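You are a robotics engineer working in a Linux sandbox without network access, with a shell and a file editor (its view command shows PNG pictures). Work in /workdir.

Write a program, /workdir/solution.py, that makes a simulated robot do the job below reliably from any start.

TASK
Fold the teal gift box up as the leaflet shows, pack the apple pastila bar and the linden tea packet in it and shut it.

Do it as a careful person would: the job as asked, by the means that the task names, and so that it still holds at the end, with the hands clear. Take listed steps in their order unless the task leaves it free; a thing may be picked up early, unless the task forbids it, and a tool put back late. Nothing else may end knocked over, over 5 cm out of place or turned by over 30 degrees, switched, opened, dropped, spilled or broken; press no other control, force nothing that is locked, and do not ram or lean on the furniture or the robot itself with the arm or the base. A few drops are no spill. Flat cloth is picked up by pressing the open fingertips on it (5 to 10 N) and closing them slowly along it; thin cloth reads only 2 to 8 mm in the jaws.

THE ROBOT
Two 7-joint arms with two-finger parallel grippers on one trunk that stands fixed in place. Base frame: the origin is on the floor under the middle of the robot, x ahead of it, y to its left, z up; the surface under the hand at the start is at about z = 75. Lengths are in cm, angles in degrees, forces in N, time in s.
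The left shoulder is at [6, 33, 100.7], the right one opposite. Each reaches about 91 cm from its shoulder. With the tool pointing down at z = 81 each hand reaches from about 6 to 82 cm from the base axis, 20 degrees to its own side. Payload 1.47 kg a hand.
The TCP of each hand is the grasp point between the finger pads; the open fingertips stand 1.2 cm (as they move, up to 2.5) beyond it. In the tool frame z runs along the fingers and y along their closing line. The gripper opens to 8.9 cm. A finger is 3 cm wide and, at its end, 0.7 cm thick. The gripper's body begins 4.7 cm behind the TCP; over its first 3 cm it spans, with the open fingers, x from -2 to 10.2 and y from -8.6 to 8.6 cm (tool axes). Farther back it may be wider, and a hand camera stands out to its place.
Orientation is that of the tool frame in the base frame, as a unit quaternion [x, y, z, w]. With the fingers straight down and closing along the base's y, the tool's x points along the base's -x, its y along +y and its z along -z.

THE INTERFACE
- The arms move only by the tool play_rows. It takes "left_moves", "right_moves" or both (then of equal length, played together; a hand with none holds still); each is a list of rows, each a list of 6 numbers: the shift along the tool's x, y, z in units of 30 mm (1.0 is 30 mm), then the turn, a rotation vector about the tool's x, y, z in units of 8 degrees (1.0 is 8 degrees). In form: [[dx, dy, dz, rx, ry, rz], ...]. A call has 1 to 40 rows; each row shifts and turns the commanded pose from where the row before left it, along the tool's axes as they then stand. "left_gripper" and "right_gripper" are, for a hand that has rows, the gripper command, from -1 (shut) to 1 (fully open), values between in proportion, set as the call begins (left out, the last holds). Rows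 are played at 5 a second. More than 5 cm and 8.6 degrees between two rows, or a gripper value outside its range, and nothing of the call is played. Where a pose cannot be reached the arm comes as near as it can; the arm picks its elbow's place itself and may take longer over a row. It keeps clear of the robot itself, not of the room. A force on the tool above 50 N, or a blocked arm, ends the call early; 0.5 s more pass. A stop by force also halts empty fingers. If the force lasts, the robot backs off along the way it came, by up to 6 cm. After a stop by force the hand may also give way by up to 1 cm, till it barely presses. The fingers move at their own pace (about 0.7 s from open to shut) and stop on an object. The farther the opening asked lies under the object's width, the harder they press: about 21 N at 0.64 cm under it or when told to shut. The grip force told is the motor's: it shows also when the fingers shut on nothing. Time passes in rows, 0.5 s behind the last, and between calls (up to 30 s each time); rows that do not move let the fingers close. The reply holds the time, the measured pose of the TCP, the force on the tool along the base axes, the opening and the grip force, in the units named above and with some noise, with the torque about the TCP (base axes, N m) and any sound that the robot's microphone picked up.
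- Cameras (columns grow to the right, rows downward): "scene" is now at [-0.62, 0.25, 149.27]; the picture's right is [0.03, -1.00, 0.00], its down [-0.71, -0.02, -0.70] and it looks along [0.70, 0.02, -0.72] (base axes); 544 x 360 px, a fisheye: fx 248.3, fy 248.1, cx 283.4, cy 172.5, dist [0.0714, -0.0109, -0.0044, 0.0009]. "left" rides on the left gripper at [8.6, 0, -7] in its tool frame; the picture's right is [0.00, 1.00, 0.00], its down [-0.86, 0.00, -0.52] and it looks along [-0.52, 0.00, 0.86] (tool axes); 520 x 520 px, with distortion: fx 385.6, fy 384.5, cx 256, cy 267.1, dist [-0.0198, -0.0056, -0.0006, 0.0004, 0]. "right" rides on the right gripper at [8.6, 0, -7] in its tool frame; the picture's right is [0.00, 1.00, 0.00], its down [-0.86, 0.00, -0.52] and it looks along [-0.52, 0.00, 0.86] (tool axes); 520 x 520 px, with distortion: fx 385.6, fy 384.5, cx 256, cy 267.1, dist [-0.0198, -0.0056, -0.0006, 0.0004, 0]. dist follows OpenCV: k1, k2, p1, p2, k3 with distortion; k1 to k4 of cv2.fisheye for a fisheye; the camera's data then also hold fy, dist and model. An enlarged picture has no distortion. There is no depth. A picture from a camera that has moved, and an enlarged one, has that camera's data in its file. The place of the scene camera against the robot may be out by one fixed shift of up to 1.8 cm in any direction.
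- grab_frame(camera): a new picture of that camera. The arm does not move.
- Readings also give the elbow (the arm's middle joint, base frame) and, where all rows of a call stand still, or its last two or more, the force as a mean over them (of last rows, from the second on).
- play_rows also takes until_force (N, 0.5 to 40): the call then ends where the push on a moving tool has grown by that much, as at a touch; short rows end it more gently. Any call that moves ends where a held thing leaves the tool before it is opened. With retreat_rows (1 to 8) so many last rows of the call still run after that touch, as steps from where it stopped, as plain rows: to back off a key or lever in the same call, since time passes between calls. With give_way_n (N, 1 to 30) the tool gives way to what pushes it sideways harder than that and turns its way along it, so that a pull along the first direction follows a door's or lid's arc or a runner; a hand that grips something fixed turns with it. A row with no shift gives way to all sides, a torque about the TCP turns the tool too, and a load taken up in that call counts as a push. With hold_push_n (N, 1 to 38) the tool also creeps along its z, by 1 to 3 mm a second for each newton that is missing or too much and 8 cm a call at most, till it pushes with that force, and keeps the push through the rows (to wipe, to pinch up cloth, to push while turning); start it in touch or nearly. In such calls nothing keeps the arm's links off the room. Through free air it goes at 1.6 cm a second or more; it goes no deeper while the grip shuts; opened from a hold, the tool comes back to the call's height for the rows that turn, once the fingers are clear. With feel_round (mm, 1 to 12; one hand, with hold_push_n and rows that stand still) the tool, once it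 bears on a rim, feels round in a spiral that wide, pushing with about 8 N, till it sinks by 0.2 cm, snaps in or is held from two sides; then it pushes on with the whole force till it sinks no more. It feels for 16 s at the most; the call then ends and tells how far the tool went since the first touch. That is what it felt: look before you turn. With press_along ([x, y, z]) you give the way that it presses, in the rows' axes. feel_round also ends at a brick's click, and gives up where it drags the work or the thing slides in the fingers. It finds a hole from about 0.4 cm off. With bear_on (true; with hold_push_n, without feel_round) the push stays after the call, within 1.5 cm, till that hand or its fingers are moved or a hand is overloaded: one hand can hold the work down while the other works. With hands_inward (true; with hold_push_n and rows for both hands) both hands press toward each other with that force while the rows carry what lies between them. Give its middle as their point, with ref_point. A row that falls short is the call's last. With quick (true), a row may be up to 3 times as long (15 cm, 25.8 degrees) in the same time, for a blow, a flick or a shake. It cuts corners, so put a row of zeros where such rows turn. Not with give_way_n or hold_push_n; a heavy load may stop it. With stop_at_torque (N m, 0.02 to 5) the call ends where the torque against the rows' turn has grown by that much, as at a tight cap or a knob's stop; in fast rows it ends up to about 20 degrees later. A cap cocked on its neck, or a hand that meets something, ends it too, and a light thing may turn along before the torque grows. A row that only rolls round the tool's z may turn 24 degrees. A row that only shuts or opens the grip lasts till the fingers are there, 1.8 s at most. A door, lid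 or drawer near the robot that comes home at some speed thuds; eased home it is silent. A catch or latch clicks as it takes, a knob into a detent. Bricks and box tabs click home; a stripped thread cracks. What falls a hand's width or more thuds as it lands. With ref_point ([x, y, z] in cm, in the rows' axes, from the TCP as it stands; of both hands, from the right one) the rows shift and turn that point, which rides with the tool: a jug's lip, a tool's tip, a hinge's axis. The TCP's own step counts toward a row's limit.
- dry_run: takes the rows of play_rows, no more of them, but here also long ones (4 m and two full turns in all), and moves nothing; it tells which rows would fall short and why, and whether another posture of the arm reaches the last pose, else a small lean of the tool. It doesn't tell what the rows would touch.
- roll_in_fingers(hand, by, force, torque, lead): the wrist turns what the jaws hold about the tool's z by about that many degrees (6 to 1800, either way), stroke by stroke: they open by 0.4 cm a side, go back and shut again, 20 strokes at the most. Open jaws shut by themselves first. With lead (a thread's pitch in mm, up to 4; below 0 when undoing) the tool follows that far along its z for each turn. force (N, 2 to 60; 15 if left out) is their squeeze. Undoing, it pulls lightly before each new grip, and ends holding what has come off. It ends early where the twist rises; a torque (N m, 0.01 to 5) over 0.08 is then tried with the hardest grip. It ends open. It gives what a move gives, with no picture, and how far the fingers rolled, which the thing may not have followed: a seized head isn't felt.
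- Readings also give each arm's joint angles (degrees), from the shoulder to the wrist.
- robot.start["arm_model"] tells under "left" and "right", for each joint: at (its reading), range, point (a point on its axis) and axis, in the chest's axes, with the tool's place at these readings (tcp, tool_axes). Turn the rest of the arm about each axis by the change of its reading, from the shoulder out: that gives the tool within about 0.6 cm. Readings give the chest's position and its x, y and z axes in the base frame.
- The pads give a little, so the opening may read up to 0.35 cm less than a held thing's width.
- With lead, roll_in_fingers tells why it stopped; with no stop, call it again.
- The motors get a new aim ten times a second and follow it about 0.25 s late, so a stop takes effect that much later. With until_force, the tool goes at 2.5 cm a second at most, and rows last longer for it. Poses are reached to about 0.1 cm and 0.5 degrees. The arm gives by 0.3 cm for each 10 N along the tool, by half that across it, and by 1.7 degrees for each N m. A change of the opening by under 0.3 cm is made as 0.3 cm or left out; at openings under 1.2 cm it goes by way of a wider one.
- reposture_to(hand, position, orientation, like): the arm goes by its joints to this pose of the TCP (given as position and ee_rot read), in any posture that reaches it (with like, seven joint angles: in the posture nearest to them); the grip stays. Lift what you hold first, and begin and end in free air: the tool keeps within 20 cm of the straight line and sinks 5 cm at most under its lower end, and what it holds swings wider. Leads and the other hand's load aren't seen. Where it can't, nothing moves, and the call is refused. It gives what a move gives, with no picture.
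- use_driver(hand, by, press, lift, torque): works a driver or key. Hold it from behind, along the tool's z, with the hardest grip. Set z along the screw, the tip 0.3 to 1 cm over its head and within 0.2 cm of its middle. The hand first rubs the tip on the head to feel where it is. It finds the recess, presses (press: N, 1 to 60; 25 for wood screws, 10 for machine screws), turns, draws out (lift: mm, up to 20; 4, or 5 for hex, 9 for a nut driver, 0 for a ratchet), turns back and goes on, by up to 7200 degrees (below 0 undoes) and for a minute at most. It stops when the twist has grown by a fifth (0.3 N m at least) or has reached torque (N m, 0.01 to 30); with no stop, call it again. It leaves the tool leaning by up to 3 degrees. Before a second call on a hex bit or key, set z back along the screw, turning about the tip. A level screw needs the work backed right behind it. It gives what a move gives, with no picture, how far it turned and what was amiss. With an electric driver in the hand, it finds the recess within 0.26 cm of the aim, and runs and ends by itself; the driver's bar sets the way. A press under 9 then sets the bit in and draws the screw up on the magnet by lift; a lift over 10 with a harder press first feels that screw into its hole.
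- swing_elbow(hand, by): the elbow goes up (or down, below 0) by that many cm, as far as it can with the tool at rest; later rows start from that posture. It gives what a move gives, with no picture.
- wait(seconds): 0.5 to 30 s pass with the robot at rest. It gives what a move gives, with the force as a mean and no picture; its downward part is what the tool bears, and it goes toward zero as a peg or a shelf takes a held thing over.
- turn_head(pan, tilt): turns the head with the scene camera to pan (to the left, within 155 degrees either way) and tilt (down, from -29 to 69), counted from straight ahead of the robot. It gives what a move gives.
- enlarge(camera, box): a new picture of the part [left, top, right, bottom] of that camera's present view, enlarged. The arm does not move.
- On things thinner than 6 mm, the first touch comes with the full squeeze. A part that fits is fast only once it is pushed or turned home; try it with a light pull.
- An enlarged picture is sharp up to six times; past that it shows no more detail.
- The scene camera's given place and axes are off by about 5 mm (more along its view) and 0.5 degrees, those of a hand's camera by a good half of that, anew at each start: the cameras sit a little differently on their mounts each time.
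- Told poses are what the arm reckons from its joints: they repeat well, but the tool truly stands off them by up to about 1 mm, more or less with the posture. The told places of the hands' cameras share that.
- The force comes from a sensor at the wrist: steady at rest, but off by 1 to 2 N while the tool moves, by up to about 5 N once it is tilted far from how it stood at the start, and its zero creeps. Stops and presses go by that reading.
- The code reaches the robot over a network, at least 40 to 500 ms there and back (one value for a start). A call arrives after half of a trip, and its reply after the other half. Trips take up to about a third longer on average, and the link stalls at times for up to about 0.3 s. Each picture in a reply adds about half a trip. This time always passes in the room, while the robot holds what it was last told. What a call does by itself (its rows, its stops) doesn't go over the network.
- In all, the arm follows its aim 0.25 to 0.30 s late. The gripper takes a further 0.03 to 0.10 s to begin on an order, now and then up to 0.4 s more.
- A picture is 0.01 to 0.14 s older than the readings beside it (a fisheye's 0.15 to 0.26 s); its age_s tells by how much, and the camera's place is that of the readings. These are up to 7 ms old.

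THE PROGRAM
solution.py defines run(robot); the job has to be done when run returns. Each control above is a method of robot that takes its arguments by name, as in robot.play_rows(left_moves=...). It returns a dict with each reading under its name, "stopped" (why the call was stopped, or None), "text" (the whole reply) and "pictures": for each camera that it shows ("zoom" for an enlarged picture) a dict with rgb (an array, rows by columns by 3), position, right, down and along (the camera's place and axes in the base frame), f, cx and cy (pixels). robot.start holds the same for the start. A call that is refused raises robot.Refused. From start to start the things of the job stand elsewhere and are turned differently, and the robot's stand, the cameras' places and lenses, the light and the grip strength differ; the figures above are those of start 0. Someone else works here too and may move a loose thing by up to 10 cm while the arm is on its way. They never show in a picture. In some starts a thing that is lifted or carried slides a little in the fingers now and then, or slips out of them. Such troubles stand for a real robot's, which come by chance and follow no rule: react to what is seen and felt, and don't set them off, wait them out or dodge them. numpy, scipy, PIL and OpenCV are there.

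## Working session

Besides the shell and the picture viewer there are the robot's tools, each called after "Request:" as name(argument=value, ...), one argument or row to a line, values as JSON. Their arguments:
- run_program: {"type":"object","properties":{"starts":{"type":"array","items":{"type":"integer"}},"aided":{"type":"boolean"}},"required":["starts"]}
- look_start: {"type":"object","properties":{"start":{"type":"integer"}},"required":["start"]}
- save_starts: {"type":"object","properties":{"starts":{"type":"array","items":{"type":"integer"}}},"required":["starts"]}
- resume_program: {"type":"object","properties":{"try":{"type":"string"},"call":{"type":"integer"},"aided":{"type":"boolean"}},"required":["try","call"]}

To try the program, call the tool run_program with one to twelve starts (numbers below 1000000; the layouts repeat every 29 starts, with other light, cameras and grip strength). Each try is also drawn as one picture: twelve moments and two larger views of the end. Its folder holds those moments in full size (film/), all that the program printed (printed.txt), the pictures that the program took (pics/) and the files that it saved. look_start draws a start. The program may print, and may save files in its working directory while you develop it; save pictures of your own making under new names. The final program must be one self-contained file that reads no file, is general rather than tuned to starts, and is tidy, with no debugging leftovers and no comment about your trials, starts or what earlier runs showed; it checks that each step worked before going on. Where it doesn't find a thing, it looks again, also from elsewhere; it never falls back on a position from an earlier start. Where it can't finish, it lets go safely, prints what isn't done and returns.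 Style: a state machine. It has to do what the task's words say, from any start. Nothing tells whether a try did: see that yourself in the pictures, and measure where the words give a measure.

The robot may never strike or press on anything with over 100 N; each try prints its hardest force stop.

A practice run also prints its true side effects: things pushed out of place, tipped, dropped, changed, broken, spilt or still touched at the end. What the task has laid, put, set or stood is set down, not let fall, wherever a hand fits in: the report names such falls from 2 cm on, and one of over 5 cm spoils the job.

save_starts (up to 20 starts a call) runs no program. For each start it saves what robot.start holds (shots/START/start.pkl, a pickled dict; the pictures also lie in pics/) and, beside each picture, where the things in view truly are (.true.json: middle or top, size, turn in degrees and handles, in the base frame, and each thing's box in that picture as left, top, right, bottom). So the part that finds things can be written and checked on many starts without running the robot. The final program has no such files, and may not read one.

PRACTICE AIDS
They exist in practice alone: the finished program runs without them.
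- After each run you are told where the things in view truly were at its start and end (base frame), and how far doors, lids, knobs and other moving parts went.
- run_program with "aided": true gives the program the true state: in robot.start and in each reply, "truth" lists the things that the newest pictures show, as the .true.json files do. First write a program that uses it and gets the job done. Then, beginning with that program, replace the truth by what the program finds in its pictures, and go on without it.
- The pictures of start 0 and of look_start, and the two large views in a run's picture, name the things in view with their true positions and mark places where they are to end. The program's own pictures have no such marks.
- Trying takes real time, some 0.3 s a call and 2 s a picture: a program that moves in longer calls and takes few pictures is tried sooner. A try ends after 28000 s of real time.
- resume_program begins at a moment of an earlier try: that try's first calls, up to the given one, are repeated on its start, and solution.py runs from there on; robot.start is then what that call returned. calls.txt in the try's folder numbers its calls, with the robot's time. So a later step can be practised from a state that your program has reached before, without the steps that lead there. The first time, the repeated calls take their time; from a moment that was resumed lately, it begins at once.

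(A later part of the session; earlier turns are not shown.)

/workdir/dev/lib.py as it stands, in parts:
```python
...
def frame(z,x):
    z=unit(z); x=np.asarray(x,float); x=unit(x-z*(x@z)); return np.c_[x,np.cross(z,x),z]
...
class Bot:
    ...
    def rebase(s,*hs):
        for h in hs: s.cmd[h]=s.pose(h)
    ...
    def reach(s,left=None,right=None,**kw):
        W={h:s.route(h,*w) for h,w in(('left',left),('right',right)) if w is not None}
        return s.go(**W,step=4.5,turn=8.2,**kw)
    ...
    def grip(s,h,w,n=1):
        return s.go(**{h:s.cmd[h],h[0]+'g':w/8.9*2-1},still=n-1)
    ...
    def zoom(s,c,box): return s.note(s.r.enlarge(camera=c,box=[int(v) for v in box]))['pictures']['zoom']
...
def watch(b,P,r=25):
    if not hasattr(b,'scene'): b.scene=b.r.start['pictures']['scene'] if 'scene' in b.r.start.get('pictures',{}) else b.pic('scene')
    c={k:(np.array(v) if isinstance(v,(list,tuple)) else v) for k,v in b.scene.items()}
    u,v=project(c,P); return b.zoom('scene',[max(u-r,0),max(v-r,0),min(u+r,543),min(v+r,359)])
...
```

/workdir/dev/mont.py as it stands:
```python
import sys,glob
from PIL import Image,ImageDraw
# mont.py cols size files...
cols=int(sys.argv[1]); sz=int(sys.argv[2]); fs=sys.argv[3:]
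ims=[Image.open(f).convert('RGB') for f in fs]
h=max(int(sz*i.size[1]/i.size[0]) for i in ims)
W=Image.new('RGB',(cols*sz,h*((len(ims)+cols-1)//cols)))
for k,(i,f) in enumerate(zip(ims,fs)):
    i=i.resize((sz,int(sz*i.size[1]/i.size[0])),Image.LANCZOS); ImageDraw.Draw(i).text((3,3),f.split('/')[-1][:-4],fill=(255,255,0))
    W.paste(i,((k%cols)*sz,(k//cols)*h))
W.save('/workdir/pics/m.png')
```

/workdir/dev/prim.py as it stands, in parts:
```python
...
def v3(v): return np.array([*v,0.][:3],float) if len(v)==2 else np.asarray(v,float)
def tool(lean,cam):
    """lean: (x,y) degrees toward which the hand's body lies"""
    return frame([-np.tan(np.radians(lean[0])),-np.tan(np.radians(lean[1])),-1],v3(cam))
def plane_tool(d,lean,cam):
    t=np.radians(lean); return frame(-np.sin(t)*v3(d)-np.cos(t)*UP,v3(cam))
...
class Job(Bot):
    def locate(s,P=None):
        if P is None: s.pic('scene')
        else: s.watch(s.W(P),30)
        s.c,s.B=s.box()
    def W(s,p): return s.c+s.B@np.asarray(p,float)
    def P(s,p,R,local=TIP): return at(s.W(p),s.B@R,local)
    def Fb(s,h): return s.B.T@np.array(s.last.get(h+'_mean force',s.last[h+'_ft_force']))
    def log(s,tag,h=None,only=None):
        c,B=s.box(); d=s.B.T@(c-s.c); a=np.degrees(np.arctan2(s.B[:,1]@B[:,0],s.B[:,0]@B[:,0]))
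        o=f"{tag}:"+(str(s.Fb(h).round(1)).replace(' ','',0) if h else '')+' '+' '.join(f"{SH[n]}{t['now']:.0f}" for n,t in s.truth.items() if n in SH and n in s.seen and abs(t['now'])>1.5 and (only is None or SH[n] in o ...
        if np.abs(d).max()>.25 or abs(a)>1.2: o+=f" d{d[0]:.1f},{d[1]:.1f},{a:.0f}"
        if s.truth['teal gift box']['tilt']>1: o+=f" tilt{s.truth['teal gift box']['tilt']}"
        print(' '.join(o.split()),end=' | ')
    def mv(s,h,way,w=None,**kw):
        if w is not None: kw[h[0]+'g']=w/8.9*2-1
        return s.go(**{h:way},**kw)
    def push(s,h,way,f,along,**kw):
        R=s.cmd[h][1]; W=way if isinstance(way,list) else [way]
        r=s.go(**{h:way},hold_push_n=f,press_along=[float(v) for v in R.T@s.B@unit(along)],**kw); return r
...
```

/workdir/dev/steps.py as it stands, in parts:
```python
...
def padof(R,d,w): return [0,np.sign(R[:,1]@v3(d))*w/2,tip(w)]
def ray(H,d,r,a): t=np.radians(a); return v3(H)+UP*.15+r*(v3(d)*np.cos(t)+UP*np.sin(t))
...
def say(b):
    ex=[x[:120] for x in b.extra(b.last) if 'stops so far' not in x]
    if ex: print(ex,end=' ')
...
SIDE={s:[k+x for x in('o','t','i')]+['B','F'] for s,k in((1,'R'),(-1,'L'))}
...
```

Request:
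resume_program(
  try="runs/044_start17",
  call=180,
  aided=true,
)

```text
start 17: the program ran to its end; ended at 369 s after 26 calls; force stops 1, the hardest at 50 N; side effects: gift left front ear is still touched; gift left back ear is still touched; picture: runs/046_start17/film.png
truly, at the start (base frame, cm): teal gift box middle [52.0, -4.1, 75.1], turned 12.0 degrees; apple pastila bar middle [50.9, 31.6, 75.9], turned -148.0 degrees; teal gift box inside top [52.0, -3.7, 75.3], turned 12.0 degrees; linden tea packet middle [53.2, -26.8, 75.9], turned 124.0 degrees; teal gift box left front ear middle [43.1, -14.5, 75.1], turned to -0.0 degrees (shut 90.0, open 0.0); teal gift box lid middle [48.6, 12.5, 75.1], turned to -0.0 degrees (shut 90.0, open 0.0); teal gift box left lid wing middle [38.8, 10.5, 75.1], turned to 0.0 degrees (shut 90.0, open 0.0); teal gift box tuck flap middle [47.0, 20.4, 75.1], turned to -0.0 degrees (shut 90.0, open 0.0); teal gift box left wall top middle [36.9, -7.2, 75.1], turned to 0.0 degrees (shut 90.0, open 0.0); teal gift box left outer wall middle [40.3, -6.5, 75.1], turned to -0.0 degrees (shut 90.0, open 0.0); teal gift box left inner wall middle [33.5, -7.9, 75.1], turned to 0.0 degrees (shut 90.0, open 0.0); teal gift box back wall middle [50.3, 4.3, 75.1], turned to -0.0 degrees (shut 90.0, open 0.0); teal gift box front wall middle [53.7, -12.4, 75.1], turned to 0.0 degrees (shut 90.0, open 0.0); teal gift box left back ear middle [39.7, 2.0, 75.1], turned to 0.0 degrees (shut 90.0, open 0.0); teal gift box right lid wing middle [58.5, 14.5, 75.1], turned to 0.0 degrees (shut 90.0, open 0.0); teal gift box right back ear middle [61.0, 6.3, 75.1], turned to 0.0 degrees (shut 90.0, open 0.0)
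truly, at the end (base frame, cm): teal gift box middle [52.6, -0.8, 75.2], turned -90.0 degrees; apple pastila bar middle [51.9, 45.1, 75.9], turned -148.0 degrees; teal gift box inside top [53.0, -0.8, 75.3], turned -90.0 degrees; teal gift box left back ear middle [55.5, 7.7, 78.1], turned to 90.2 degrees (shut 90.0, open 0.0); teal gift box left front ear middle [49.6, 7.7, 78.1], turned to 90.2 degrees (shut 90.0, open 0.0); teal gift box left outer wall middle [52.6, 11.2, 75.2], turned to 0.6 degrees (shut 90.0, open 0.0); teal gift box right wall top middle [52.7, -9.3, 81.6], turned to 69.6 degrees (shut 90.0, open 0.0); teal gift box right lid wing middle [60.3, -10.8, 86.2], turned to 0.2 degrees (shut 90.0, open 0.0); teal gift box right inner wall middle [52.7, -9.0, 78.6], turned to 109.3 degrees (shut 90.0, open 0.0); teal gift box back wall middle [58.0, -0.8, 78.3], turned to 91.2 degrees (shut 90.0, open 0.0); teal gift box right outer wall middle [52.7, -9.6, 78.3], turned to 89.9 degrees (shut 90.0, open 0.0); teal gift box front wall middle [47.3, -0.8, 78.3], turned to 91.2 degrees (shut 90.0, open 0.0); teal gift box right front ear middle [49.7, -9.3, 78.1], turned to 89.5 degrees (shut 90.0, open 0.0); teal gift box right back ear middle [55.6, -9.3, 78.1], turned to 89.5 degrees (shut 90.0, open 0.0); teal gift box left inner wall middle [52.5, 18.1, 75.3], turned to -0.0 degrees (shut 90.0, open 0.0); teal gift box lid middle [60.3, -0.8, 86.1], turned to -27.9 degrees (shut 90.0, open 0.0)
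truly, parts that move: teal gift box left front ear turns from 90 (shut) to 0 (open) degrees: -0 at the start, -0 to 94.1 on the way, 90.2 at the end; teal gift box lid turns from 90 (shut) to 0 (open) degrees: -0 at the start, -27.9 to -0 on the way, -27.9 at the end; teal gift box left lid wing turns from 90 (shut) to 0 (open) degrees: 0 at the start, 0 to 0.3 on the way, 0.3 at the end; teal gift box tuck flap turns from 90 (shut) to 0 (open) degrees: -0 at the start, -0 to -0 on the way, -0 at the end; teal gift box left wall top turns from 90 (shut) to 0 (open) degrees: 0 at the start, 0 to 0 on the way, -0 at the end; teal gift box left outer wall turns from 90 (shut) to 0 (open) degrees: -0 at the start, -0 to 7.8 on the way, 0.6 at the end; teal gift box left inner wall turns from 90 (shut) to 0 (open) degrees: 0 at the start, 0 to 0 on the way, -0 at the end; teal gift box back wall turns from 90 (shut) to 0 (open) degrees: -0 at the start, -0 to 92.6 on the way, 91.2 at the end
s:[0.5 0.3 0. ] Lbe90 Lfe90 Ri6 B92 F92 Ro85 Rt6 | low:[ 0.6 -0.3 0.2] Ri3 B92 F92 Ro88 Rt4 | 110:[ 2.6 -0.6 0.4] Ri4 B92 F92 Ro90 Rt7 | 130:[ 4.7 -0.6 1.7] Ri9 B92 Ro90 Rt16 | 150:[ 3.6 -0.7 3.2] Ri9 B92 Ro90 Rt37 | 165:[ 2.5 -0.6 3.8] Ri9 B92 F92 Ro90 Rt55 | 180:[ 3.5 -2. 7.6] Ri9 B92 F92 Ro90 Rt64 |   ! right err [ 0.29 -0.57  0.81] ['stops so far: 1, the hardest at 50 N']
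195:[10. -1.1 11.7] Ri9 B92 F92 Ro90 Rt65 | 210:[13.7 2. 15.4] Ri25 B92 F92 Ro90 Rt68 d-0.4,0.2,1 | rel:[-0.3 -0.2 -0.1] Ri10 B92 F92 Ro51 Rt36 d-0.3,0.0,0 | 
5.8,4.3:[ 3.6 -0.7 3.1] Ri23 B92 F92 Ro90 Rt65 d-0.3,0.0,0 |   ! right err [-0.18  0.39 -0.51] ['stops so far: 1, the hardest at 50 N', 'stopped in row 8 (right hand): the held thing left the tool; the commanded pose is now the measured one']
['stopped in row 8 (right hand): the held thing left the tool; the commanded pose is now the measured one'] 5.4,4.3:[ 3.3 -0.5 4.2] Ri41 B91 F92 Ro90 Rt66 d-0.3,0.0,0 | 4.8,4:[-0.9 -0.3 1.2] Ri55 B91 F91 Ro89 Rt71 | 4.2,2.8:[-0.8 0. 1.4] Ri66 B91 F91 Ro89 Rt74 | 3,2.8:[-0. -0.3 0.1] Ri78 B91 F91 Ro89 Rt76 | 2,2.8:[-0.8 -0.3 -0.3] Ri90 B91 F91 Ro89 Rt75 | 0,2.8:[-2.4 -0.8 -0.3] Ri110 B91 F91 Ro90 Rt70 | open:[-0.3 -0.2 -0.1] Ri109 B91 F91 Ro90 Rt70 |
```

```bash
cd /workdir; tail -3 runs/046_start17/calls.txt; cat > solution.py <<'E'
import sys,os
sys.path.insert(0,'/workdir/dev')
from steps import *
def run(robot):
    b=Job(robot); L,h='left','right'; s=1
    b.locate(); b.locate([0,0,0]); b.rebase(L,h); b.log('s',h)
    R=frame([.5,0,-1],[0,-1,0]); 
    b.grip(L,3,3); say(b); b.log('rel',L); b.rise(L,8); b.locate([0,0,0]); b.log('Lfree',h)
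    b.reach(right=b.P((16,0,16),tool((0,0),(0,-1))),rg=-1)
    Rl=frame([1,0,-.5],[0,0,1]); b.reach(left=b.P((-4,0,6),Rl)); b.pic('left'); b.zoom('left',[170,130,350,310]); b.log('x',h)
    b.reach(left=b.P((-10,0,12),Rl)); b.pic('left')
    R=tool((0,0),(0,-1)); b.reach(right=b.P((8.3,0,8),R)); b.mv(h,b.P((8.3,0,7),R))
    for z in (6.8,6.6,6.4,6.2,6,5.8,5.6,5.4):
        b.mv(h,b.P((8.3,0,z),R),still=2); say(b); b.log(z,h,SIDE[1])
        if b.Fb(h)[2]>30: break
    b.rise(h,5); b.log('up',h); b.reach(right=b.P((16,0,16),R)); b.reach(left=b.P((-4,0,6),Rl)); b.pic('left'); b.zoom('left',[170,130,350,310])
    print(b.last['text'][-600:])
E
```

```text
204 365.9 s play_rows
205 367.6 s play_rows
206 369.2 s play_rows
```

Request:
resume_program(
  try="runs/046_start17",
  call=206,
  aided=true,
)

```text
start 17: the program ran to its end; ended at 399 s after 27 calls; force stops 0; side effects: none; picture: runs/047_start17/film.png
truly, at the start (base frame, cm): teal gift box middle [52.0, -4.1, 75.1], turned 12.0 degrees; apple pastila bar middle [50.9, 31.6, 75.9], turned -148.0 degrees; teal gift box inside top [52.0, -3.7, 75.3], turned 12.0 degrees; linden tea packet middle [53.2, -26.8, 75.9], turned 124.0 degrees; teal gift box left front ear middle [43.1, -14.5, 75.1], turned to -0.0 degrees (shut 90.0, open 0.0); teal gift box lid middle [48.6, 12.5, 75.1], turned to -0.0 degrees (shut 90.0, open 0.0); teal gift box left lid wing middle [38.8, 10.5, 75.1], turned to 0.0 degrees (shut 90.0, open 0.0); teal gift box tuck flap middle [47.0, 20.4, 75.1], turned to -0.0 degrees (shut 90.0, open 0.0); teal gift box left wall top middle [36.9, -7.2, 75.1], turned to 0.0 degrees (shut 90.0, open 0.0); teal gift box left outer wall middle [40.3, -6.5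, 75.1], turned to -0.0 degrees (shut 90.0, open 0.0); teal gift box left inner wall middle [33.5, -7.9, 75.1], turned to 0.0 degrees (shut 90.0, open 0.0); teal gift box back wall middle [50.3, 4.3, 75.1], turned to -0.0 degrees (shut 90.0, open 0.0); teal gift box front wall middle [53.7, -12.4, 75.1], turned to 0.0 degrees (shut 90.0, open 0.0); teal gift box left back ear middle [39.7, 2.0, 75.1], turned to 0.0 degrees (shut 90.0, open 0.0); teal gift box right lid wing middle [58.5, 14.5, 75.1], turned to 0.0 degrees (shut 90.0, open 0.0); teal gift box right back ear middle [61.0, 6.3, 75.1], turned to 0.0 degrees (shut 90.0, open 0.0)
truly, at the end (base frame, cm): teal gift box middle [52.5, -0.8, 75.1], turned -90.0 degrees; apple pastila bar middle [51.9, 45.1, 75.9], turned -148.0 degrees; teal gift box inside top [52.9, -0.8, 75.3], turned -90.0 degrees; linden tea packet middle [53.0, -40.0, 75.9], turned 124.0 degrees; teal gift box left back ear middle [55.6, 7.7, 78.3], turned to 88.6 degrees (shut 90.0, open 0.0); teal gift box left front ear middle [49.4, 7.7, 78.2], turned to 90.2 degrees (shut 90.0, open 0.0); teal gift box left outer wall middle [52.5, 11.2, 75.2], turned to 0.5 degrees (shut 90.0, open 0.0); teal gift box back wall middle [58.0, -0.9, 78.3], turned to 87.8 degrees (shut 90.0, open 0.0); teal gift box front wall middle [47.0, -0.8, 78.3], turned to 87.9 degrees (shut 90.0, open 0.0); teal gift box left lid wing middle [60.8, 9.2, 86.0], turned to -0.1 degrees (shut 90.0, open 0.0); teal gift box lid middle [60.8, -0.9, 86.0], turned to -27.9 degrees (shut 90.0, open 0.0); teal gift box right lid wing middle [60.7, -10.9, 86.0], turned to 0.2 degrees (shut 90.0, open 0.0); teal gift box right wall top middle [52.4, -9.4, 81.4], turned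 to 93.1 degrees (shut 90.0, open 0.0); teal gift box left inner wall middle [52.5, 18.1, 75.2], turned to -0.0 degrees (shut 90.0, open 0.0); teal gift box right inner wall middle [52.4, -9.0, 78.3], turned to 86.3 degrees (shut 90.0, open 0.0); teal gift box right back ear middle [55.6, -9.4, 78.3], turned to 89.5 degrees (shut 90.0, open 0.0)
truly, parts that move: teal gift box left front ear turns from 90 (shut) to 0 (open) degrees: -0 at the start, -0 to 90.8 on the way, 90.2 at the end; teal gift box lid turns from 90 (shut) to 0 (open) degrees: -0 at the start, -27.9 to -0 on the way, -27.9 at the end; teal gift box left lid wing turns from 90 (shut) to 0 (open) degrees: 0 at the start, -0.1 to 0.3 on the way, -0.1 at the end; teal gift box tuck flap turns from 90 (shut) to 0 (open) degrees: -0 at the start, -0 to 1 on the way, 1 at the end; teal gift box left wall top turns from 90 (shut) to 0 (open) degrees: 0 at the start, 0 to 0 on the way, -0 at the end; teal gift box left outer wall turns from 90 (shut) to 0 (open) degrees: -0 at the start, -0 to 0.8 on the way, 0.5 at the end; teal gift box left inner wall turns from 90 (shut) to 0 (open) degrees: 0 at the start, 0 to 0 on the way, -0 at the end; teal gift box back wall turns from 90 (shut) to 0 (open) degrees: -0 at the start, -0 to 92.5 on the way, 87.8 at the end
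s:[-0.3 -0.2 -0.1] Lbe90 Lfe90 Rt70 Ri109 B91 Ro90 F91 Rfe90 | rel:[0.5 0.3 0.3] Lbe89 Lfe90 Rt70 Ri109 B91 Ro90 F91 Rfe90 | Lfree:[-0.4 -0.2 -0.1] Lbe89 Lfe90 Rt70 Ri109 B91 Ro90 F91 Rfe90 lid-28 | x:[-0.3 -0.2 -0.2] Lbe89 Lfe90 Rt70 Ri109 B82 F91 lid-28 | 6.8:[-0.3 -0. 1.4] Rt70 Ri109 B82 Ro90 F91 | 6.6:[ 0. -1.8 5.4] Rt71 Ri108 B82 Ro90 F82 | 6.4:[ 0.1 -2.7 7.5] Rt72 Ri107 B82 Ro90 F82 | 6.2:[ 0.2 -2.7 10.6] Rt74 Ri105 B82 Ro90 F82 | 6:[ 0.4 -4.6 14.3] Rt77 Ri103 B82 Ro90 F82 | 5.8:[ 0.4 -5.4 16.3] Rt80 Ri100 B83 Ro90 F83 |   ! right err [ 0.08 -0.02  1.04] ['heard: click, click', 'stops so far: 1, the hardest at 50 N']
  sound click, click
['heard: click, click'] 5.6:[ 0.4 -7.3 20.2] Rt82 Ri99 B83 Ro90 F88 |   ! right err [0.1  0.04 1.12] ['stops so far: 1, the hardest at 50 N']
5.4:[ 0.4 -15.7 40.5] Rt94 Ri86 B87 Ro90 F88 | up:[-0.4 -0.3 -0.2] Lbe89 Lfe90 Rt93 Ri86 B88 Ro90 Rfe90 lid-28 Rbe90 | .5, 60.2, 67.8, 126.1, 28.3, 21.7, -115.8]
left_elbow: [26.79, 49.9, 113.52]
right_position: [52.68, -16.8, 93.44]
right_ee_rot: [-0.001, 1.0, 0.001, 0.0]
right_ft_force: [0.1, 0.3, -0.3]
right_moment: [-0.05, 0.05, 0.0]
right_gripper_width: 0.0
right_grasp_force: 20.6
right_joint angles: [92.1, 45.8, -91.3, 111.4, 47.7, 76.2, 165.4]
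right_elbow: [10.5, -11.9, 121.2]
left joints allow a turn about the tool's z of: [120.0, -310.0]
chest position: [-0.0, 0.01, 100.72]
chest axes: [[1.0, 0.0, 0.0], [0.0, 1.0, 0.0], [0.0, 0.0, 1.0]]
head pan, tilt: [-6.9, 53.9]
stops so far: 1, the hardest at 50 N
```

```bash
cd /workdir; d=$(ls -d runs/*/ | tail -1); python dev/mont.py 3 430 $(ls $d/pics/*.png | tail -6)
```

```text
(no output)
```

View /workdir/pics/m.png

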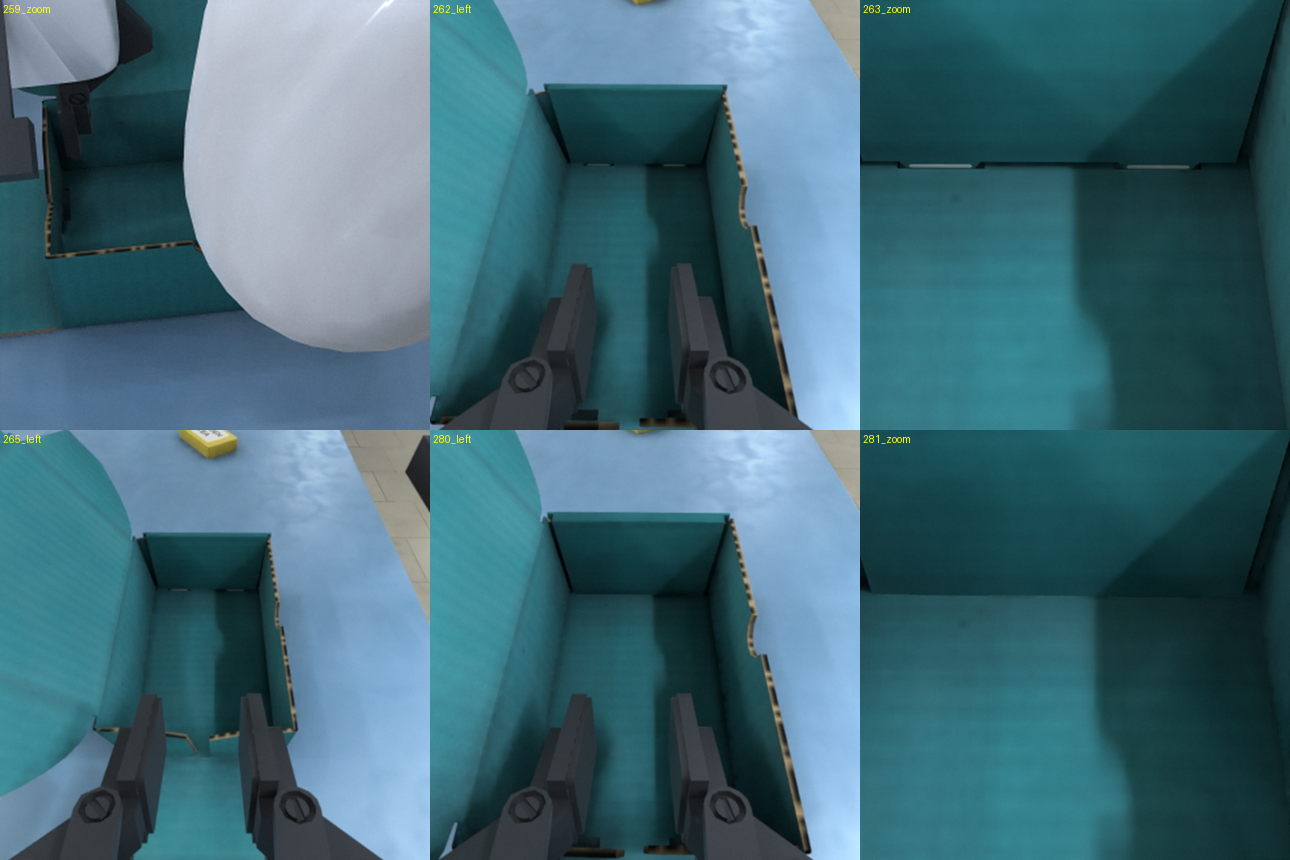

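```bash
cd /workdir
cat runs/039_start17/printed.txt; cat runs/033_start17/printed.txt; cat runs/032_start17/solution.py runs/032_start17/printed.txt; sed -n 68,112p runs/039_start17/calls.txt | tr '\n' ';'
```

```text
up:[-0.6 0.3 0.8] F42 Rfe-4 Lfe-4 tilt5 | in:[ 0.5 -0.2 0.3] F42 Rfe-4 Lfe-4 tilt5 | back:[-0.4 -0.2 0.2] F85 Rfe-5 Lfe-5 tilt3 | free: F80 Rfe-5 Lfe-5 tilt3 | held:[-6.3 0.2 16.5] F80 Rfe-5 Lfe-5 B4 lid4 | 50:[ 1. 0.5 -0.5] F80 Rfe-5 Lfe-5 B41 lid12 T4 | 85:[-0.3 0.5 0.6] F80 Rfe-5 Lfe-5 B78 lid10 T3 | 98:[0.6 0.6 0.6] F80 Rfe-5 Lfe-5 B91 lid10 T3 | 48:[ 0.3 -0.3 0.3] F80 Rfe-5 Lfe-5 B47 lid2 T2 | rel:[-7.2 -0. 21.6] F80 Rfe-5 Lfe-5 B40 | 
near:[ 0.6 0.2 -0.2] F80 Rfe-5 Lfe-5 B59 | 100:[ 0.5 3.3 -1.4] F80 Rfe-5 Lfe-5 B97 | 125:[-0.8 6.7 2.6] F80 Rfe-5 Lfe-5 B118 lid-8 | 140:[-0.4 10.3 5.8] F80 Rfe-5 Lfe-5 B127 lid-25 d0.2,-0.5,-0 | 150:[-1.5 12.8 8.4] F81 Rfe-5 Lfe-5 B136 Rbe-3 Lbe-3 lid-41 d0.2,-0.5,-0 | 160:[-0.8 11.5 13.5] F81 Rfe-5 Lfe-5 B142 Rbe-14 Lbe-14 lid-51 d0.4,-0.9,-1 | rest:[-3. -4.8 21.7] F82 Rfe-5 Lfe-5 B85 Rbe-5 Lbe-5 lid-26 d0.4,-0.9,-1 | end: F81 Rfe-5 Lfe-5 B80 Rbe-5 Lbe-5 lid-26 | 
3:[-0.3 -0.5 0. ] F89 Rfe-5 Lfe8 B74 Rbe-5 Lbe-5 | 2:[-0.5 -1.4 0.5] F89 Rfe-5 Lfe53 B74 Rbe-5 Lbe-5 | 0.2:[-1.7 -0.4 0.3] F90 Rfe-5 Lfe102 B74 Rbe-5 Lbe-5 | -1.8:[-0.2 1.2 0.6] F90 Rfe-5 Lfe138 B74 Rbe-5 Lbe-5 | -3:[-0.2 0.8 0.5] F90 Rfe-5 Lfe158 B74 Rbe-5 Lbe-5 | rest:[0.4 0.3 0.3] F90 Rfe-5 Lfe92 B74 Rbe-5 Lbe-5 lid-27 | 
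3:[-0.7 1.9 0. ] F90 Rfe-5 Lfe92 B81 Rbe-5 Lbe11 | 2:[-0.5 2. 0.4] F90 Rfe-5 Lfe92 B85 Rbe-5 Lbe55 | 0.2:[-1.3 0.4 0.3] F90 Rfe-5 Lfe92 B85 Rbe-5 Lbe99 | -1.8:[-0.3 0. 0.7] F90 Rfe-5 Lfe92 B80 Rbe-5 Lbe134 | -3:[-0.4 -0.3 1.1] F90 Rfe-5 Lfe92 B75 Rbe-5 Lbe152 | rest:[0.4 0.3 0.4] F90 Rfe-5 Lfe92 B74 Rbe-5 Lbe89 lid-27 | 
free:[ 0.4 -0.3 4.4] F89 | 110 0.03:[-0.7 0.2 4.5] F109 | 130 -0.17:[-0.8 -0.1 4.1] F130 | 145 0.20:[-1.7 -0.7 9.7] F142 Rfe-8 Lfe-8 | 157 0.77:[-3.6 -3.5 18.5] F147 Rfe-22 Lfe-22 d0.2,0.3,-0 | 90 -0.05:[-0.7 -0.2 4.3] F89 Rfe-8 Lfe-8 | rest: F81 Rfe-8 Lfe-8 | 
65 0.04:[-0.7 0.5 2.7] F64 Rfe-8 Lfe-8 | rest: F81 Rfe-8 Lfe-8 | 50 0.07:[-0.2 0.5 1.7] F49 Rfe-6 Lfe-6 | rest: F81 Rfe-6 Lfe-6 | 35 0.09:[-0.4 0.5 2.3] F42 Rfe-4 Lfe-4 tilt7 | rest: F81 Rfe-5 Lfe-5 | import sys,os
sys.path.insert(0,'/workdir/dev')
from prim import *
def run(robot):
    b=Job(robot); b.locate()
    K,F=('left','right') if b.B[1,1]>0 else ('right','left'); far=np.sign(b.B[0,0]); cam=(far,0)
    x0=3.
    b.mv(F,(b.cmd[F][0]+[0,-15,0],b.cmd[F][1]))
    b.hold(K,(x0,.5),tool((0,45),cam),f=30)
    b.watch(b.W([0,-7,0]),30)
    h=F; d=v3((0,-1)); r=6.25
    R,pad,z0=b.flift(h,d,(x0,-11.65),cam,10,2.2)
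    print()
    H=v3((x0,-5.4))
    for a,drop in((28,.3),(38,.6),(50,.6),(70,.6),(90,.6)):
        t=np.radians(a); b.mv(h,b.P(H+d*(r*np.cos(t)+.15)+UP*(r*np.sin(t)-drop),R,pad),step=.5,still=2); b.log(a,h)
    R=plane_tool(d,0,cam)
    b.mv(h,b.P(H+UP*4.1+d*-1.4,R,[0,0,2.42]),step=.5,still=2); b.log('down',h)
    b.mv(h,b.P(H+UP*4.1,R,[0,0,2.42]),w=0,step=.3,still=4); b.log('grip',h); print(b.last[h+'_gripper_width'],b.Mb(h))
    b.park(K); b.log('free',h)
    b.watch(b.W([0,-5,0]),30)
    a=90
    for a1 in(110,130,145,157,90):
        b.turn(h,H+UP*.15,(-1,0),a1-a,still=2); a=a1; b.log(f'{a} {b.Mb(h)[0]:.2f}',h)
    b.grip(h,4,3); b.log('rest'); print()
    for a1 in(65,50,35):
        b.grip(h,0,3); b.turn(h,H+UP*.15,(-1,0),a1-90,still=2); b.log(f'{a1} {b.Mb(h)[0]:.2f}',h); b.turn(h,H+UP*.15,(-1,0),90-a1); b.grip(h,6,3); b.log('rest')
z0=0.06 e=0.19:[-0.8 -9.2 1.4] d0.3,-0.2,-0 |   ! right err [ 0.19 -0.72 -1.46] ['stopped in row 4 (right hand): the held thing left the tool; the commanded pose is now the measured one']
0.1:[ 0.6 -2.3 0.3] d0.3,-0.2,-0 | 1.6:[ 1.4 -9.5 -1.6] F14 d0.3,-0.2,-0 | 2.3:[ 0.7 -8.8 -0.9] F20 d0.3,-0.2,-0 | 
28:[-0.5 -9.4 0.1] F24 d0.3,-0.2,-0 | 38:[ -1.8 -10.9 2.3] F32 d0.3,-0.2,-0 | 50:[ -4.4 -11.1 6. ] F45 d0.3,-0.2,-0 | 70:[-6.4 -8.1 11.9] F68 d0.3,-0.2,-0 | 90:[-1.2 -2. 3.8] F97 d0.3,-0.2,-0 | down:[ 0.1 -2.7 1.7] F96 d0.3,-0.2,-0 | grip:[-2.4 -7.8 4.5] F93 d0.3,-0.2,-0 | 0.36 [-0.47 -0.05 -0.02]
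  ! left err [-0.32  0.01 -1.99] []
SHORT t 49.9 | l [54.52 -1.39 79.38] F [ 0.6 -0.3  0.2] w 0.0 g 22.1 | r [55.98 -8.2  81.75] F [ 0.  -1.8  4.4] w 0.29 g 25.2
[ 38.   30.2 -10.8 115.1  89.8  37.4 -35.8]
Traceback (most recent call last):
  File "solution.py", line 20, in run
    b.park(K); b.log('free',h)
    ~~~~~~^^^
  File "/workdir/dev/prim.py", line 75, in _park
    P=s.cmd[h]; s.mv(h,(P[0]+UP*up,P[1]))
                ~~~~^^^^^^^^^^^^^^^^^^^^^
  File "/workdir/dev/prim.py", line 30, in mv
    return s.go(**{h:way},**kw)
           ~~~~^^^^^^^^^^^^^^^^
  File "/workdir/dev/lib.py", line 60, in go
    if not r['stopped'] and e>1 and 'hold_push_n' not in kw and 'give_way_n' not in kw: s.show('SHORT'); print(s.q(h)); raise RuntimeError('short')
                                                                                                                        ^^^^^^^^^^^^^^^^^^^^^^^^^^^
RuntimeError: short
68 121.9 s play_rows;69 123.7 s play_rows;70 124.8 s play_rows;71 124.9 s grab_frame;72 125.1 s grab_frame;73 125.2 s enlarge;74 128.2 s play_rows;75 130.8 s play_rows;76 132.7 s play_rows;77 135.4 s play_rows;78 137.1 s play_rows;79 138.6 s play_rows;80 138.7 s enlarge;81 142.3 s play_rows;82 143.9 s play_rows;83 146.0 s play_rows;84 146.1 s enlarge;85 146.3 s enlarge;86 150.0 s play_rows;87 153.1 s play_rows;88 155.3 s play_rows;89 159.1 s play_rows;90 160.4 s play_rows;91 163.0 s play_rows;92 163.1 s enlarge;93 163.3 s enlarge;94 165.0 s play_rows;95 167.1 s play_rows;96 169.1 s play_rows;97 170.8 s play_rows;98 172.5 s play_rows;99 174.1 s play_rows;100 184.7 s wait;101 188.8 s play_rows;102 190.3 s play_rows;103 191.5 s play_rows;104 192.8 s play_rows;105 195.2 s play_rows;106 196.4 s play_rows;107 196.5 s enlarge;108 200.3 s play_rows;109 201.6 s play_rows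;110 203.4 s play_rows;111 204.5 s play_rows;112 209.9 s play_rows;
```

```bash
cd /workdir; python - <<'E'
s=open('dev/steps.py').read()
s+='''
def overtop(b,h,s,g=None):
    d=(s,0); w=7; cam=(0,-1); T=(s*8.83,0,6.3); m=lambda x,z:v3((s*x,0,z))
    def P(r,a,l,off=.2):
        R=plane_tool(d,l,cam); t=np.radians(a); return b.P(ray(T,d,r,a)+off*(v3(d)*np.sin(t)-UP*np.cos(t)),R,padof(R,d,w))
    b.mv(h,P(2,90,52),w=w,step=1)
    b.mv(h,[P(2,a,l) for a,l in((110,45),(130,35),(150,22),(165,12),(175,5))],step=.4,turn=3,still=2); b.log(175,h,SIDE[s])
    if g: b.grip(g,1.3,4); b.log('loose',h,SIDE[s])
    for a in (190,200,210):
        b.mv(h,P(2,a,0),step=.4,turn=3,still=2); b.log(a,h,SIDE[s]); say(b)
    w=6.2; R=plane_tool(d,52,cam); pad=padof(R,d,w)
    b.mv(h,[P(2,150,22),P(3,100,45),b.P(m(19,9),R,pad),b.P(m(19,4.3),R,pad)],step=1.5); b.log('rel',h,SIDE[s]); print()
def straddle(b,h,s):
    d=(s,0); w=6.2; cam=(0,-1); m=lambda x,z:v3((s*x,0,z)); R=plane_tool(d,52,cam); pad=padof(R,d,w)
    b.mv(h,b.P(m(9.1,4.3),R,pad),step=1,w=w)
    for l,w,z in((35,5.8,4.3),(18,5.4,4.3),(0,4.8,4),(0,4.2,2.8),(0,3,2.8),(0,2,2.8),(0,0,2.8)):
        R=plane_tool(d,l,cam); pad=padof(R,d,max(w,1)); b.mv(h,b.P(m(9.0,z),R,pad),w=w,step=.5,turn=4,still=3)
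        if w<5: b.log(f'{w}',h,only=SIDE[s])
    for i in range(2): b.rise(h,.6,-UP); b.log('drag',h,SIDE[s]); say(b)
    b.grip(h,3,4); b.rise(h,6); b.log('open',h,only=SIDE[s])
def click(b,h,s):
    R=tool((0,0),(0,-1)); b.mv(h,b.P((s*8.3,0,8),R),w=0,still=3); b.mv(h,b.P((s*8.3,0,7),R))
    r=b.push(h,b.cmd[h],36,-UP,still=12); b.log('press',h,SIDE[s]); say(b); b.rise(h,4); b.log('up',h,SIDE[s]); print()
'''
open('dev/steps.py','w').write(s)
E
cat > solution.py <<'E'
import sys,os
sys.path.insert(0,'/workdir/dev')
from steps import *
def run(robot):
    b=Job(robot); L,h='left','right'; s=1
    b.locate(); b.locate([0,0,0]); b.rebase(L,h); b.watch(b.W([10,0,8]),18)
    overtop(b,h,1,L); straddle(b,h,1); click(b,h,1)
E
```

```text
(no output)
```

Request:
resume_program(
  try="runs/044_start17",
  call=180,
  aided=true,
)

```text
start 17: the program ran to its end; ended at 378 s after 27 calls; force stops 0; side effects: gift is still touched; gift right side is still touched; gift right inner is still touched; picture: runs/048_start17/film.png
truly, at the start (base frame, cm): teal gift box middle [52.0, -4.1, 75.1], turned 12.0 degrees; apple pastila bar middle [50.9, 31.6, 75.9], turned -148.0 degrees; teal gift box inside top [52.0, -3.7, 75.3], turned 12.0 degrees; linden tea packet middle [53.2, -26.8, 75.9], turned 124.0 degrees; teal gift box left front ear middle [43.1, -14.5, 75.1], turned to -0.0 degrees (shut 90.0, open 0.0); teal gift box lid middle [48.6, 12.5, 75.1], turned to -0.0 degrees (shut 90.0, open 0.0); teal gift box left lid wing middle [38.8, 10.5, 75.1], turned to 0.0 degrees (shut 90.0, open 0.0); teal gift box tuck flap middle [47.0, 20.4, 75.1], turned to -0.0 degrees (shut 90.0, open 0.0); teal gift box left wall top middle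 [36.9, -7.2, 75.1], turned to 0.0 degrees (shut 90.0, open 0.0); teal gift box left outer wall middle [40.3, -6.5, 75.1], turned to -0.0 degrees (shut 90.0, open 0.0); teal gift box left inner wall middle [33.5, -7.9, 75.1], turned to 0.0 degrees (shut 90.0, open 0.0); teal gift box back wall middle [50.3, 4.3, 75.1], turned to -0.0 degrees (shut 90.0, open 0.0); teal gift box front wall middle [53.7, -12.4, 75.1], turned to 0.0 degrees (shut 90.0, open 0.0); teal gift box left back ear middle [39.7, 2.0, 75.1], turned to 0.0 degrees (shut 90.0, open 0.0); teal gift box right lid wing middle [58.5, 14.5, 75.1], turned to 0.0 degrees (shut 90.0, open 0.0); teal gift box right back ear middle [61.0, 6.3, 75.1], turned to 0.0 degrees (shut 90.0, open 0.0)
truly, at the end (base frame, cm): teal gift box middle [52.7, -1.2, 76.4], turned -90.0 degrees; apple pastila bar middle [51.9, 45.1, 75.9], turned -148.0 degrees; teal gift box inside top [53.1, -1.2, 76.6], turned -90.0 degrees; teal gift box right wall top middle [52.7, -9.2, 83.6], turned to 61.3 degrees (shut 90.0, open 0.0); teal gift box left back ear middle [56.2, 7.6, 79.0], turned to 87.0 degrees (shut 90.0, open 0.0); teal gift box right inner wall middle [52.7, -9.0, 80.6], turned to 117.0 degrees (shut 90.0, open 0.0); teal gift box right outer wall middle [52.7, -9.8, 80.3], turned to 90.2 degrees (shut 90.0, open 0.0); teal gift box left front ear middle [49.2, 7.6, 79.1], turned to 87.1 degrees (shut 90.0, open 0.0); teal gift box left outer wall middle [52.7, 10.7, 75.5], turned to 1.1 degrees (shut 90.0, open 0.0); teal gift box right front ear middle [49.2, -9.4, 80.4], turned to 89.7 degrees (shut 90.0, open 0.0); teal gift box right back ear middle [56.2, -9.4, 80.4], turned to 89.7 degrees (shut 90.0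, open 0.0); teal gift box left wall top middle [52.7, 14.2, 75.3], turned to 1.2 degrees (shut 90.0, open 0.0); teal gift box back wall middle [58.6, -1.0, 79.5], turned to 81.5 degrees (shut 90.0, open 0.0); teal gift box right lid wing middle [62.1, -10.4, 87.6], turned to 0.2 degrees (shut 90.0, open 0.0); teal gift box front wall middle [46.8, -0.9, 79.5], turned to 81.5 degrees (shut 90.0, open 0.0); teal gift box left inner wall middle [52.7, 17.7, 75.2], turned to 1.2 degrees (shut 90.0, open 0.0)
truly, parts that move: teal gift box left front ear turns from 90 (shut) to 0 (open) degrees: -0 at the start, -0 to 98.8 on the way, 87.1 at the end; teal gift box lid turns from 90 (shut) to 0 (open) degrees: -0 at the start, -27 to -0 on the way, -27 at the end; teal gift box left lid wing turns from 90 (shut) to 0 (open) degrees: 0 at the start, 0 to 0.3 on the way, 0.3 at the end; teal gift box tuck flap turns from 90 (shut) to 0 (open) degrees: -0 at the start, -0 to -0 on the way, -0 at the end; teal gift box left wall top turns from 90 (shut) to 0 (open) degrees: 0 at the start, 0 to 1.6 on the way, 1.2 at the end; teal gift box left outer wall turns from 90 (shut) to 0 (open) degrees: -0 at the start, -0 to 5.6 on the way, 1.1 at the end; teal gift box left inner wall turns from 90 (shut) to 0 (open) degrees: 0 at the start, 0 to 1.3 on the way, 1.2 at the end; teal gift box back wall turns from 90 (shut) to 0 (open) degrees: -0 at the start, -0 to 92.5 on the way, 81.5 at the end
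175:[ 3. -1. 5.8] Ri8 Rt64 B92 F92 Ro90 | loose:[ 1.8 -0.7 5.1] Ri8 Rt65 B92 F92 Ro90 | 190:[ 7.1 -0.6 9.4] Ri9 Rt67 B92 F92 Ro90 | 200:[ 8.1 -1.1 10.9] Ri11 Rt69 B92 F92 Ro90 d-0.3,0.2,0 | 210:[6.9 0.2 9.5] Ri10 Rt70 B92 F92 Ro90 d-0.9,0.3,0 | rel:[-0.4 -0.1 -0.1] Rt38 B80 F81 Ro50 d-1.0,0.1,0 | 
4.8:[-0.9 0.3 2.4] Ri59 Rt75 B80 F80 Ro88 d-1.1,0.1,0 | 4.2:[-0.8 -0.2 0.9] Ri68 Rt73 B80 F80 Ro88 | 3:[-0.1 0.2 -0.1] Ri79 Rt72 B80 F80 Ro89 | 2:[-0.3 -0. -0.2] Ri95 Rt70 B80 F80 Ro89 | 0:[-0.1 -0.1 -0.4] Ri111 Rt69 B81 F81 Ro90 | drag:[ 0.5 -4.9 11.3] Ri111 Rt69 B81 F81 Ro90 | drag:[ 0.1 -5.3 21.5] Ri111 Rt69 B81 F81 Ro90 d0.0,0.3,0 | open:[-0.2 0. -0.7] Ri79 Rt50 F81 Ro85 d1.4,0.1,0 tilt7 | press:[ 1.1 -7.2 21.6] Ri113 Rt67 B82 F82 Ro90 d-0.2,0.4,-0 | up:[-1.7 0.1 -4. ] Ri117 Rt61 B82 F82 Ro90 tilt5 |
```

```bash
cd /workdir; python - <<'E'
s=open('dev/steps.py').read()
i=s.index('def overtop'); j=s.index('def straddle')
s=s[:i]+'''def overtop(b,h,s,first=True):
    d=(s,0); cam=(0,-1); m=lambda x,z:v3((s*x,0,z)); w=6.2; R=plane_tool(d,52,cam); pad=padof(R,d,w)
    if first: b.mv(h,[b.P(m(14,10),R,pad),b.P(m(22,8),R,pad)],step=2); b.log('rel',h,SIDE[s])
    P=lambda x,z,l:b.P(m(x,z),plane_tool(d,l,cam),BALL)
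    b.mv(h,P(21,6,50),w=0,still=2); b.mv(h,[P(16,5.5,50),P(13,7.5,50),P(10.3,8.3,48)],step=1.5); b.log('up',h,SIDE[s])
    for x,z,l in((9.2,8.9,38),(8,8.9,25),(7,8.3,12),(6.6,7.5,0),(6.4,6.8,-8),(6.4,6.2,-15),(6.5,5.6,-20),(6.6,5.1,-22)):
        b.mv(h,P(x,z,l),step=.4,turn=3,still=2); b.log(z,h,SIDE[s])
    b.mv(h,[P(6.4,7,-8),P(7,8.6,12),P(9.2,9.2,38),P(13,8.5,50),P(20,7,50)],step=1.5); b.log('rel',h,SIDE[s]); print()
    b.mv(h,b.P(m(19,4.3),R,pad),w=w,still=2)
'''+s[j:]
s=s.replace("    for i in range(2): b.rise(h,.6,-UP); b.log('drag',h,SIDE[s]); say(b)\n","")
open('dev/steps.py','w').write(s)
E
sed -i 's/overtop(b,h,1,L)/overtop(b,h,1)/' solution.py
```

```text
(no output)
```

Request:
resume_program(
  try="runs/044_start17",
  call=180,
  aided=true,
)

```text
start 17: the program crashed; ended at 349 s after 15 calls; force stops 0; side effects: gift left front ear is still touched; gift left back ear is still touched; gift right inner is still touched; picture: runs/049_start17/film.png
truly, at the start (base frame, cm): teal gift box middle [52.0, -4.1, 75.1], turned 12.0 degrees; apple pastila bar middle [50.9, 31.6, 75.9], turned -148.0 degrees; teal gift box inside top [52.0, -3.7, 75.3], turned 12.0 degrees; linden tea packet middle [53.2, -26.8, 75.9], turned 124.0 degrees; teal gift box left front ear middle [43.1, -14.5, 75.1], turned to -0.0 degrees (shut 90.0, open 0.0); teal gift box lid middle [48.6, 12.5, 75.1], turned to -0.0 degrees (shut 90.0, open 0.0); teal gift box left lid wing middle [38.8, 10.5, 75.1], turned to 0.0 degrees (shut 90.0, open 0.0); teal gift box tuck flap middle [47.0, 20.4, 75.1], turned to -0.0 degrees (shut 90.0, open 0.0); teal gift box left wall top middle [36.9, -7.2, 75.1], turned to 0.0 degrees (shut 90.0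, open 0.0); teal gift box left outer wall middle [40.3, -6.5, 75.1], turned to -0.0 degrees (shut 90.0, open 0.0); teal gift box left inner wall middle [33.5, -7.9, 75.1], turned to 0.0 degrees (shut 90.0, open 0.0); teal gift box back wall middle [50.3, 4.3, 75.1], turned to -0.0 degrees (shut 90.0, open 0.0); teal gift box front wall middle [53.7, -12.4, 75.1], turned to 0.0 degrees (shut 90.0, open 0.0); teal gift box left back ear middle [39.7, 2.0, 75.1], turned to 0.0 degrees (shut 90.0, open 0.0); teal gift box right lid wing middle [58.5, 14.5, 75.1], turned to 0.0 degrees (shut 90.0, open 0.0); teal gift box right back ear middle [61.0, 6.3, 75.1], turned to 0.0 degrees (shut 90.0, open 0.0)
truly, at the end (base frame, cm): teal gift box middle [52.6, -0.8, 75.1], turned -90.0 degrees; apple pastila bar middle [51.9, 45.1, 75.9], turned -148.0 degrees; teal gift box inside top [53.0, -0.8, 75.3], turned -90.0 degrees; linden tea packet middle [53.0, -40.0, 75.9], turned 124.0 degrees; teal gift box left back ear middle [55.5, 7.6, 78.1], turned to 90.6 degrees (shut 90.0, open 0.0); teal gift box right inner wall middle [52.6, -5.9, 81.5], turned to 21.4 degrees (shut 90.0, open 0.0); teal gift box left front ear middle [49.8, 7.6, 78.1], turned to 90.6 degrees (shut 90.0, open 0.0); teal gift box right wall top middle [52.6, -9.4, 81.6], turned to 71.0 degrees (shut 90.0, open 0.0); teal gift box left outer wall middle [52.6, 11.2, 75.2], turned to 0.8 degrees (shut 90.0, open 0.0); teal gift box right outer wall middle [52.6, -9.7, 78.3], turned to 89.9 degrees (shut 90.0, open 0.0); teal gift box right back ear middle [55.5, -9.4, 78.1], turned to 89.5 degrees (shut 90.0, open 0.0); teal gift box right front ear middle [49.7, -9.4, 78.1], turned to 89.5 degrees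 (shut 90.0, open 0.0); teal gift box left wall top middle [52.6, 14.6, 75.2], turned to 0.0 degrees (shut 90.0, open 0.0); teal gift box right lid wing middle [60.0, -10.9, 86.2], turned to 0.2 degrees (shut 90.0, open 0.0); teal gift box lid middle [60.0, -0.8, 86.2], turned to -27.0 degrees (shut 90.0, open 0.0); teal gift box back wall middle [57.9, -0.8, 78.3], turned to 92.1 degrees (shut 90.0, open 0.0)
truly, parts that move: teal gift box left front ear turns from 90 (shut) to 0 (open) degrees: -0 at the start, -0 to 90.7 on the way, 90.6 at the end; teal gift box lid turns from 90 (shut) to 0 (open) degrees: -0 at the start, -27 to -0 on the way, -27 at the end; teal gift box left lid wing turns from 90 (shut) to 0 (open) degrees: 0 at the start, 0 to 0.3 on the way, 0.3 at the end; teal gift box tuck flap turns from 90 (shut) to 0 (open) degrees: -0 at the start, -0 to -0 on the way, -0 at the end; teal gift box left wall top turns from 90 (shut) to 0 (open) degrees: 0 at the start, 0 to 0 on the way, 0 at the end; teal gift box left outer wall turns from 90 (shut) to 0 (open) degrees: -0 at the start, -0 to 1.1 on the way, 0.8 at the end; teal gift box left inner wall turns from 90 (shut) to 0 (open) degrees: 0 at the start, 0 to 0 on the way, -0 at the end; teal gift box back wall turns from 90 (shut) to 0 (open) degrees: -0 at the start, -0 to 92.5 on the way, 92.1 at the end
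rel:[-0.4 -0.3 -0.6] B92 F92 | up:[ 0.8 -0. -0.8] Ri2 Rt2 B92 F92 Ro88 | 8.9:[ 3. -0.1 -0.7] Ri5 Rt9 B92 F92 Ro90 | 8.9:[4.5 0. 0.8] Ri9 Rt34 B92 F92 Ro90 | 8.3:[ 2.6 -0. 1.8] Ri9 Rt59 B92 F92 Ro90 | 7.5:[ 2.8 -2.2 8.1] Ri20 Rt67 B92 Ro90 | 6.8:[ 3.2 -5.2 16.6] Ri24 Rt69 B92 Ro90 |   ! right err [0.15 0.07 1.54] ['stops so far: 1, the hardest at 50 N']
6.2:[ 2.8 -7.5 25.6] Ri23 Rt70 B92 Ro90 |   ! right err [0.15 0.07 2.17] ['right hand out of reach, approached as far as the arm can: row 2 (row 2: the arm would meet the other arm; short by 0.4 cm and 1.0 degrees)', 'stops so far: 1, the hardest at 50 N']
5.6:[ 2.4 -8.4 29.1] Ri22 Rt71 B92 Ro90 |   ! right err [0.15 0.13 2.68] ['right hand out of reach, approached as far as the arm can: row 1 (row 1: the arm would meet the other arm; short by 0.4 cm and 1.0 degrees)', 'stops so far: 1, the hardest at 50 N']
SHORT t 349.2 | l [52.99  7.61 78.27] F [0.8 1.2 8.6] w 0.31 g 25.3 | r [52.75 -6.96 84.1 ] F [-8.1 -2.2 28.9] w 0.0 g 21.7
[ 91.8  77.4 -89.7  97.1  61.9  86.7 175.9]
Traceback (most recent call last):
  File "solution.py", line 7, in run
    overtop(b,h,1); straddle(b,h,1); click(b,h,1)
    ~~~~~~~^^^^^^^
  File "/workdir/dev/steps.py", line 85, in overtop
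    b.mv(h,P(x,z,l),step=.4,turn=3,still=2); b.log(z,h,SIDE[s])
    ~~~~^^^^^^^^^^^^^^^^^^^^^^^^^^^^^^^^^^^
  File "/workdir/dev/prim.py", line 30, in mv
    return s.go(**{h:way},**kw)
           ~~~~^^^^^^^^^^^^^^^^
  File "/workdir/dev/lib.py", line 60, in go
    if not r['stopped'] and e>2.5 and 'hold_push_n' not in kw and 'give_way_n' not in kw: s.show('SHORT'); print(s.q(h)); raise RuntimeError('short')
                                                                                                                          ^^^^^^^^^^^^^^^^^^^^^^^^^^^
RuntimeError: short
```

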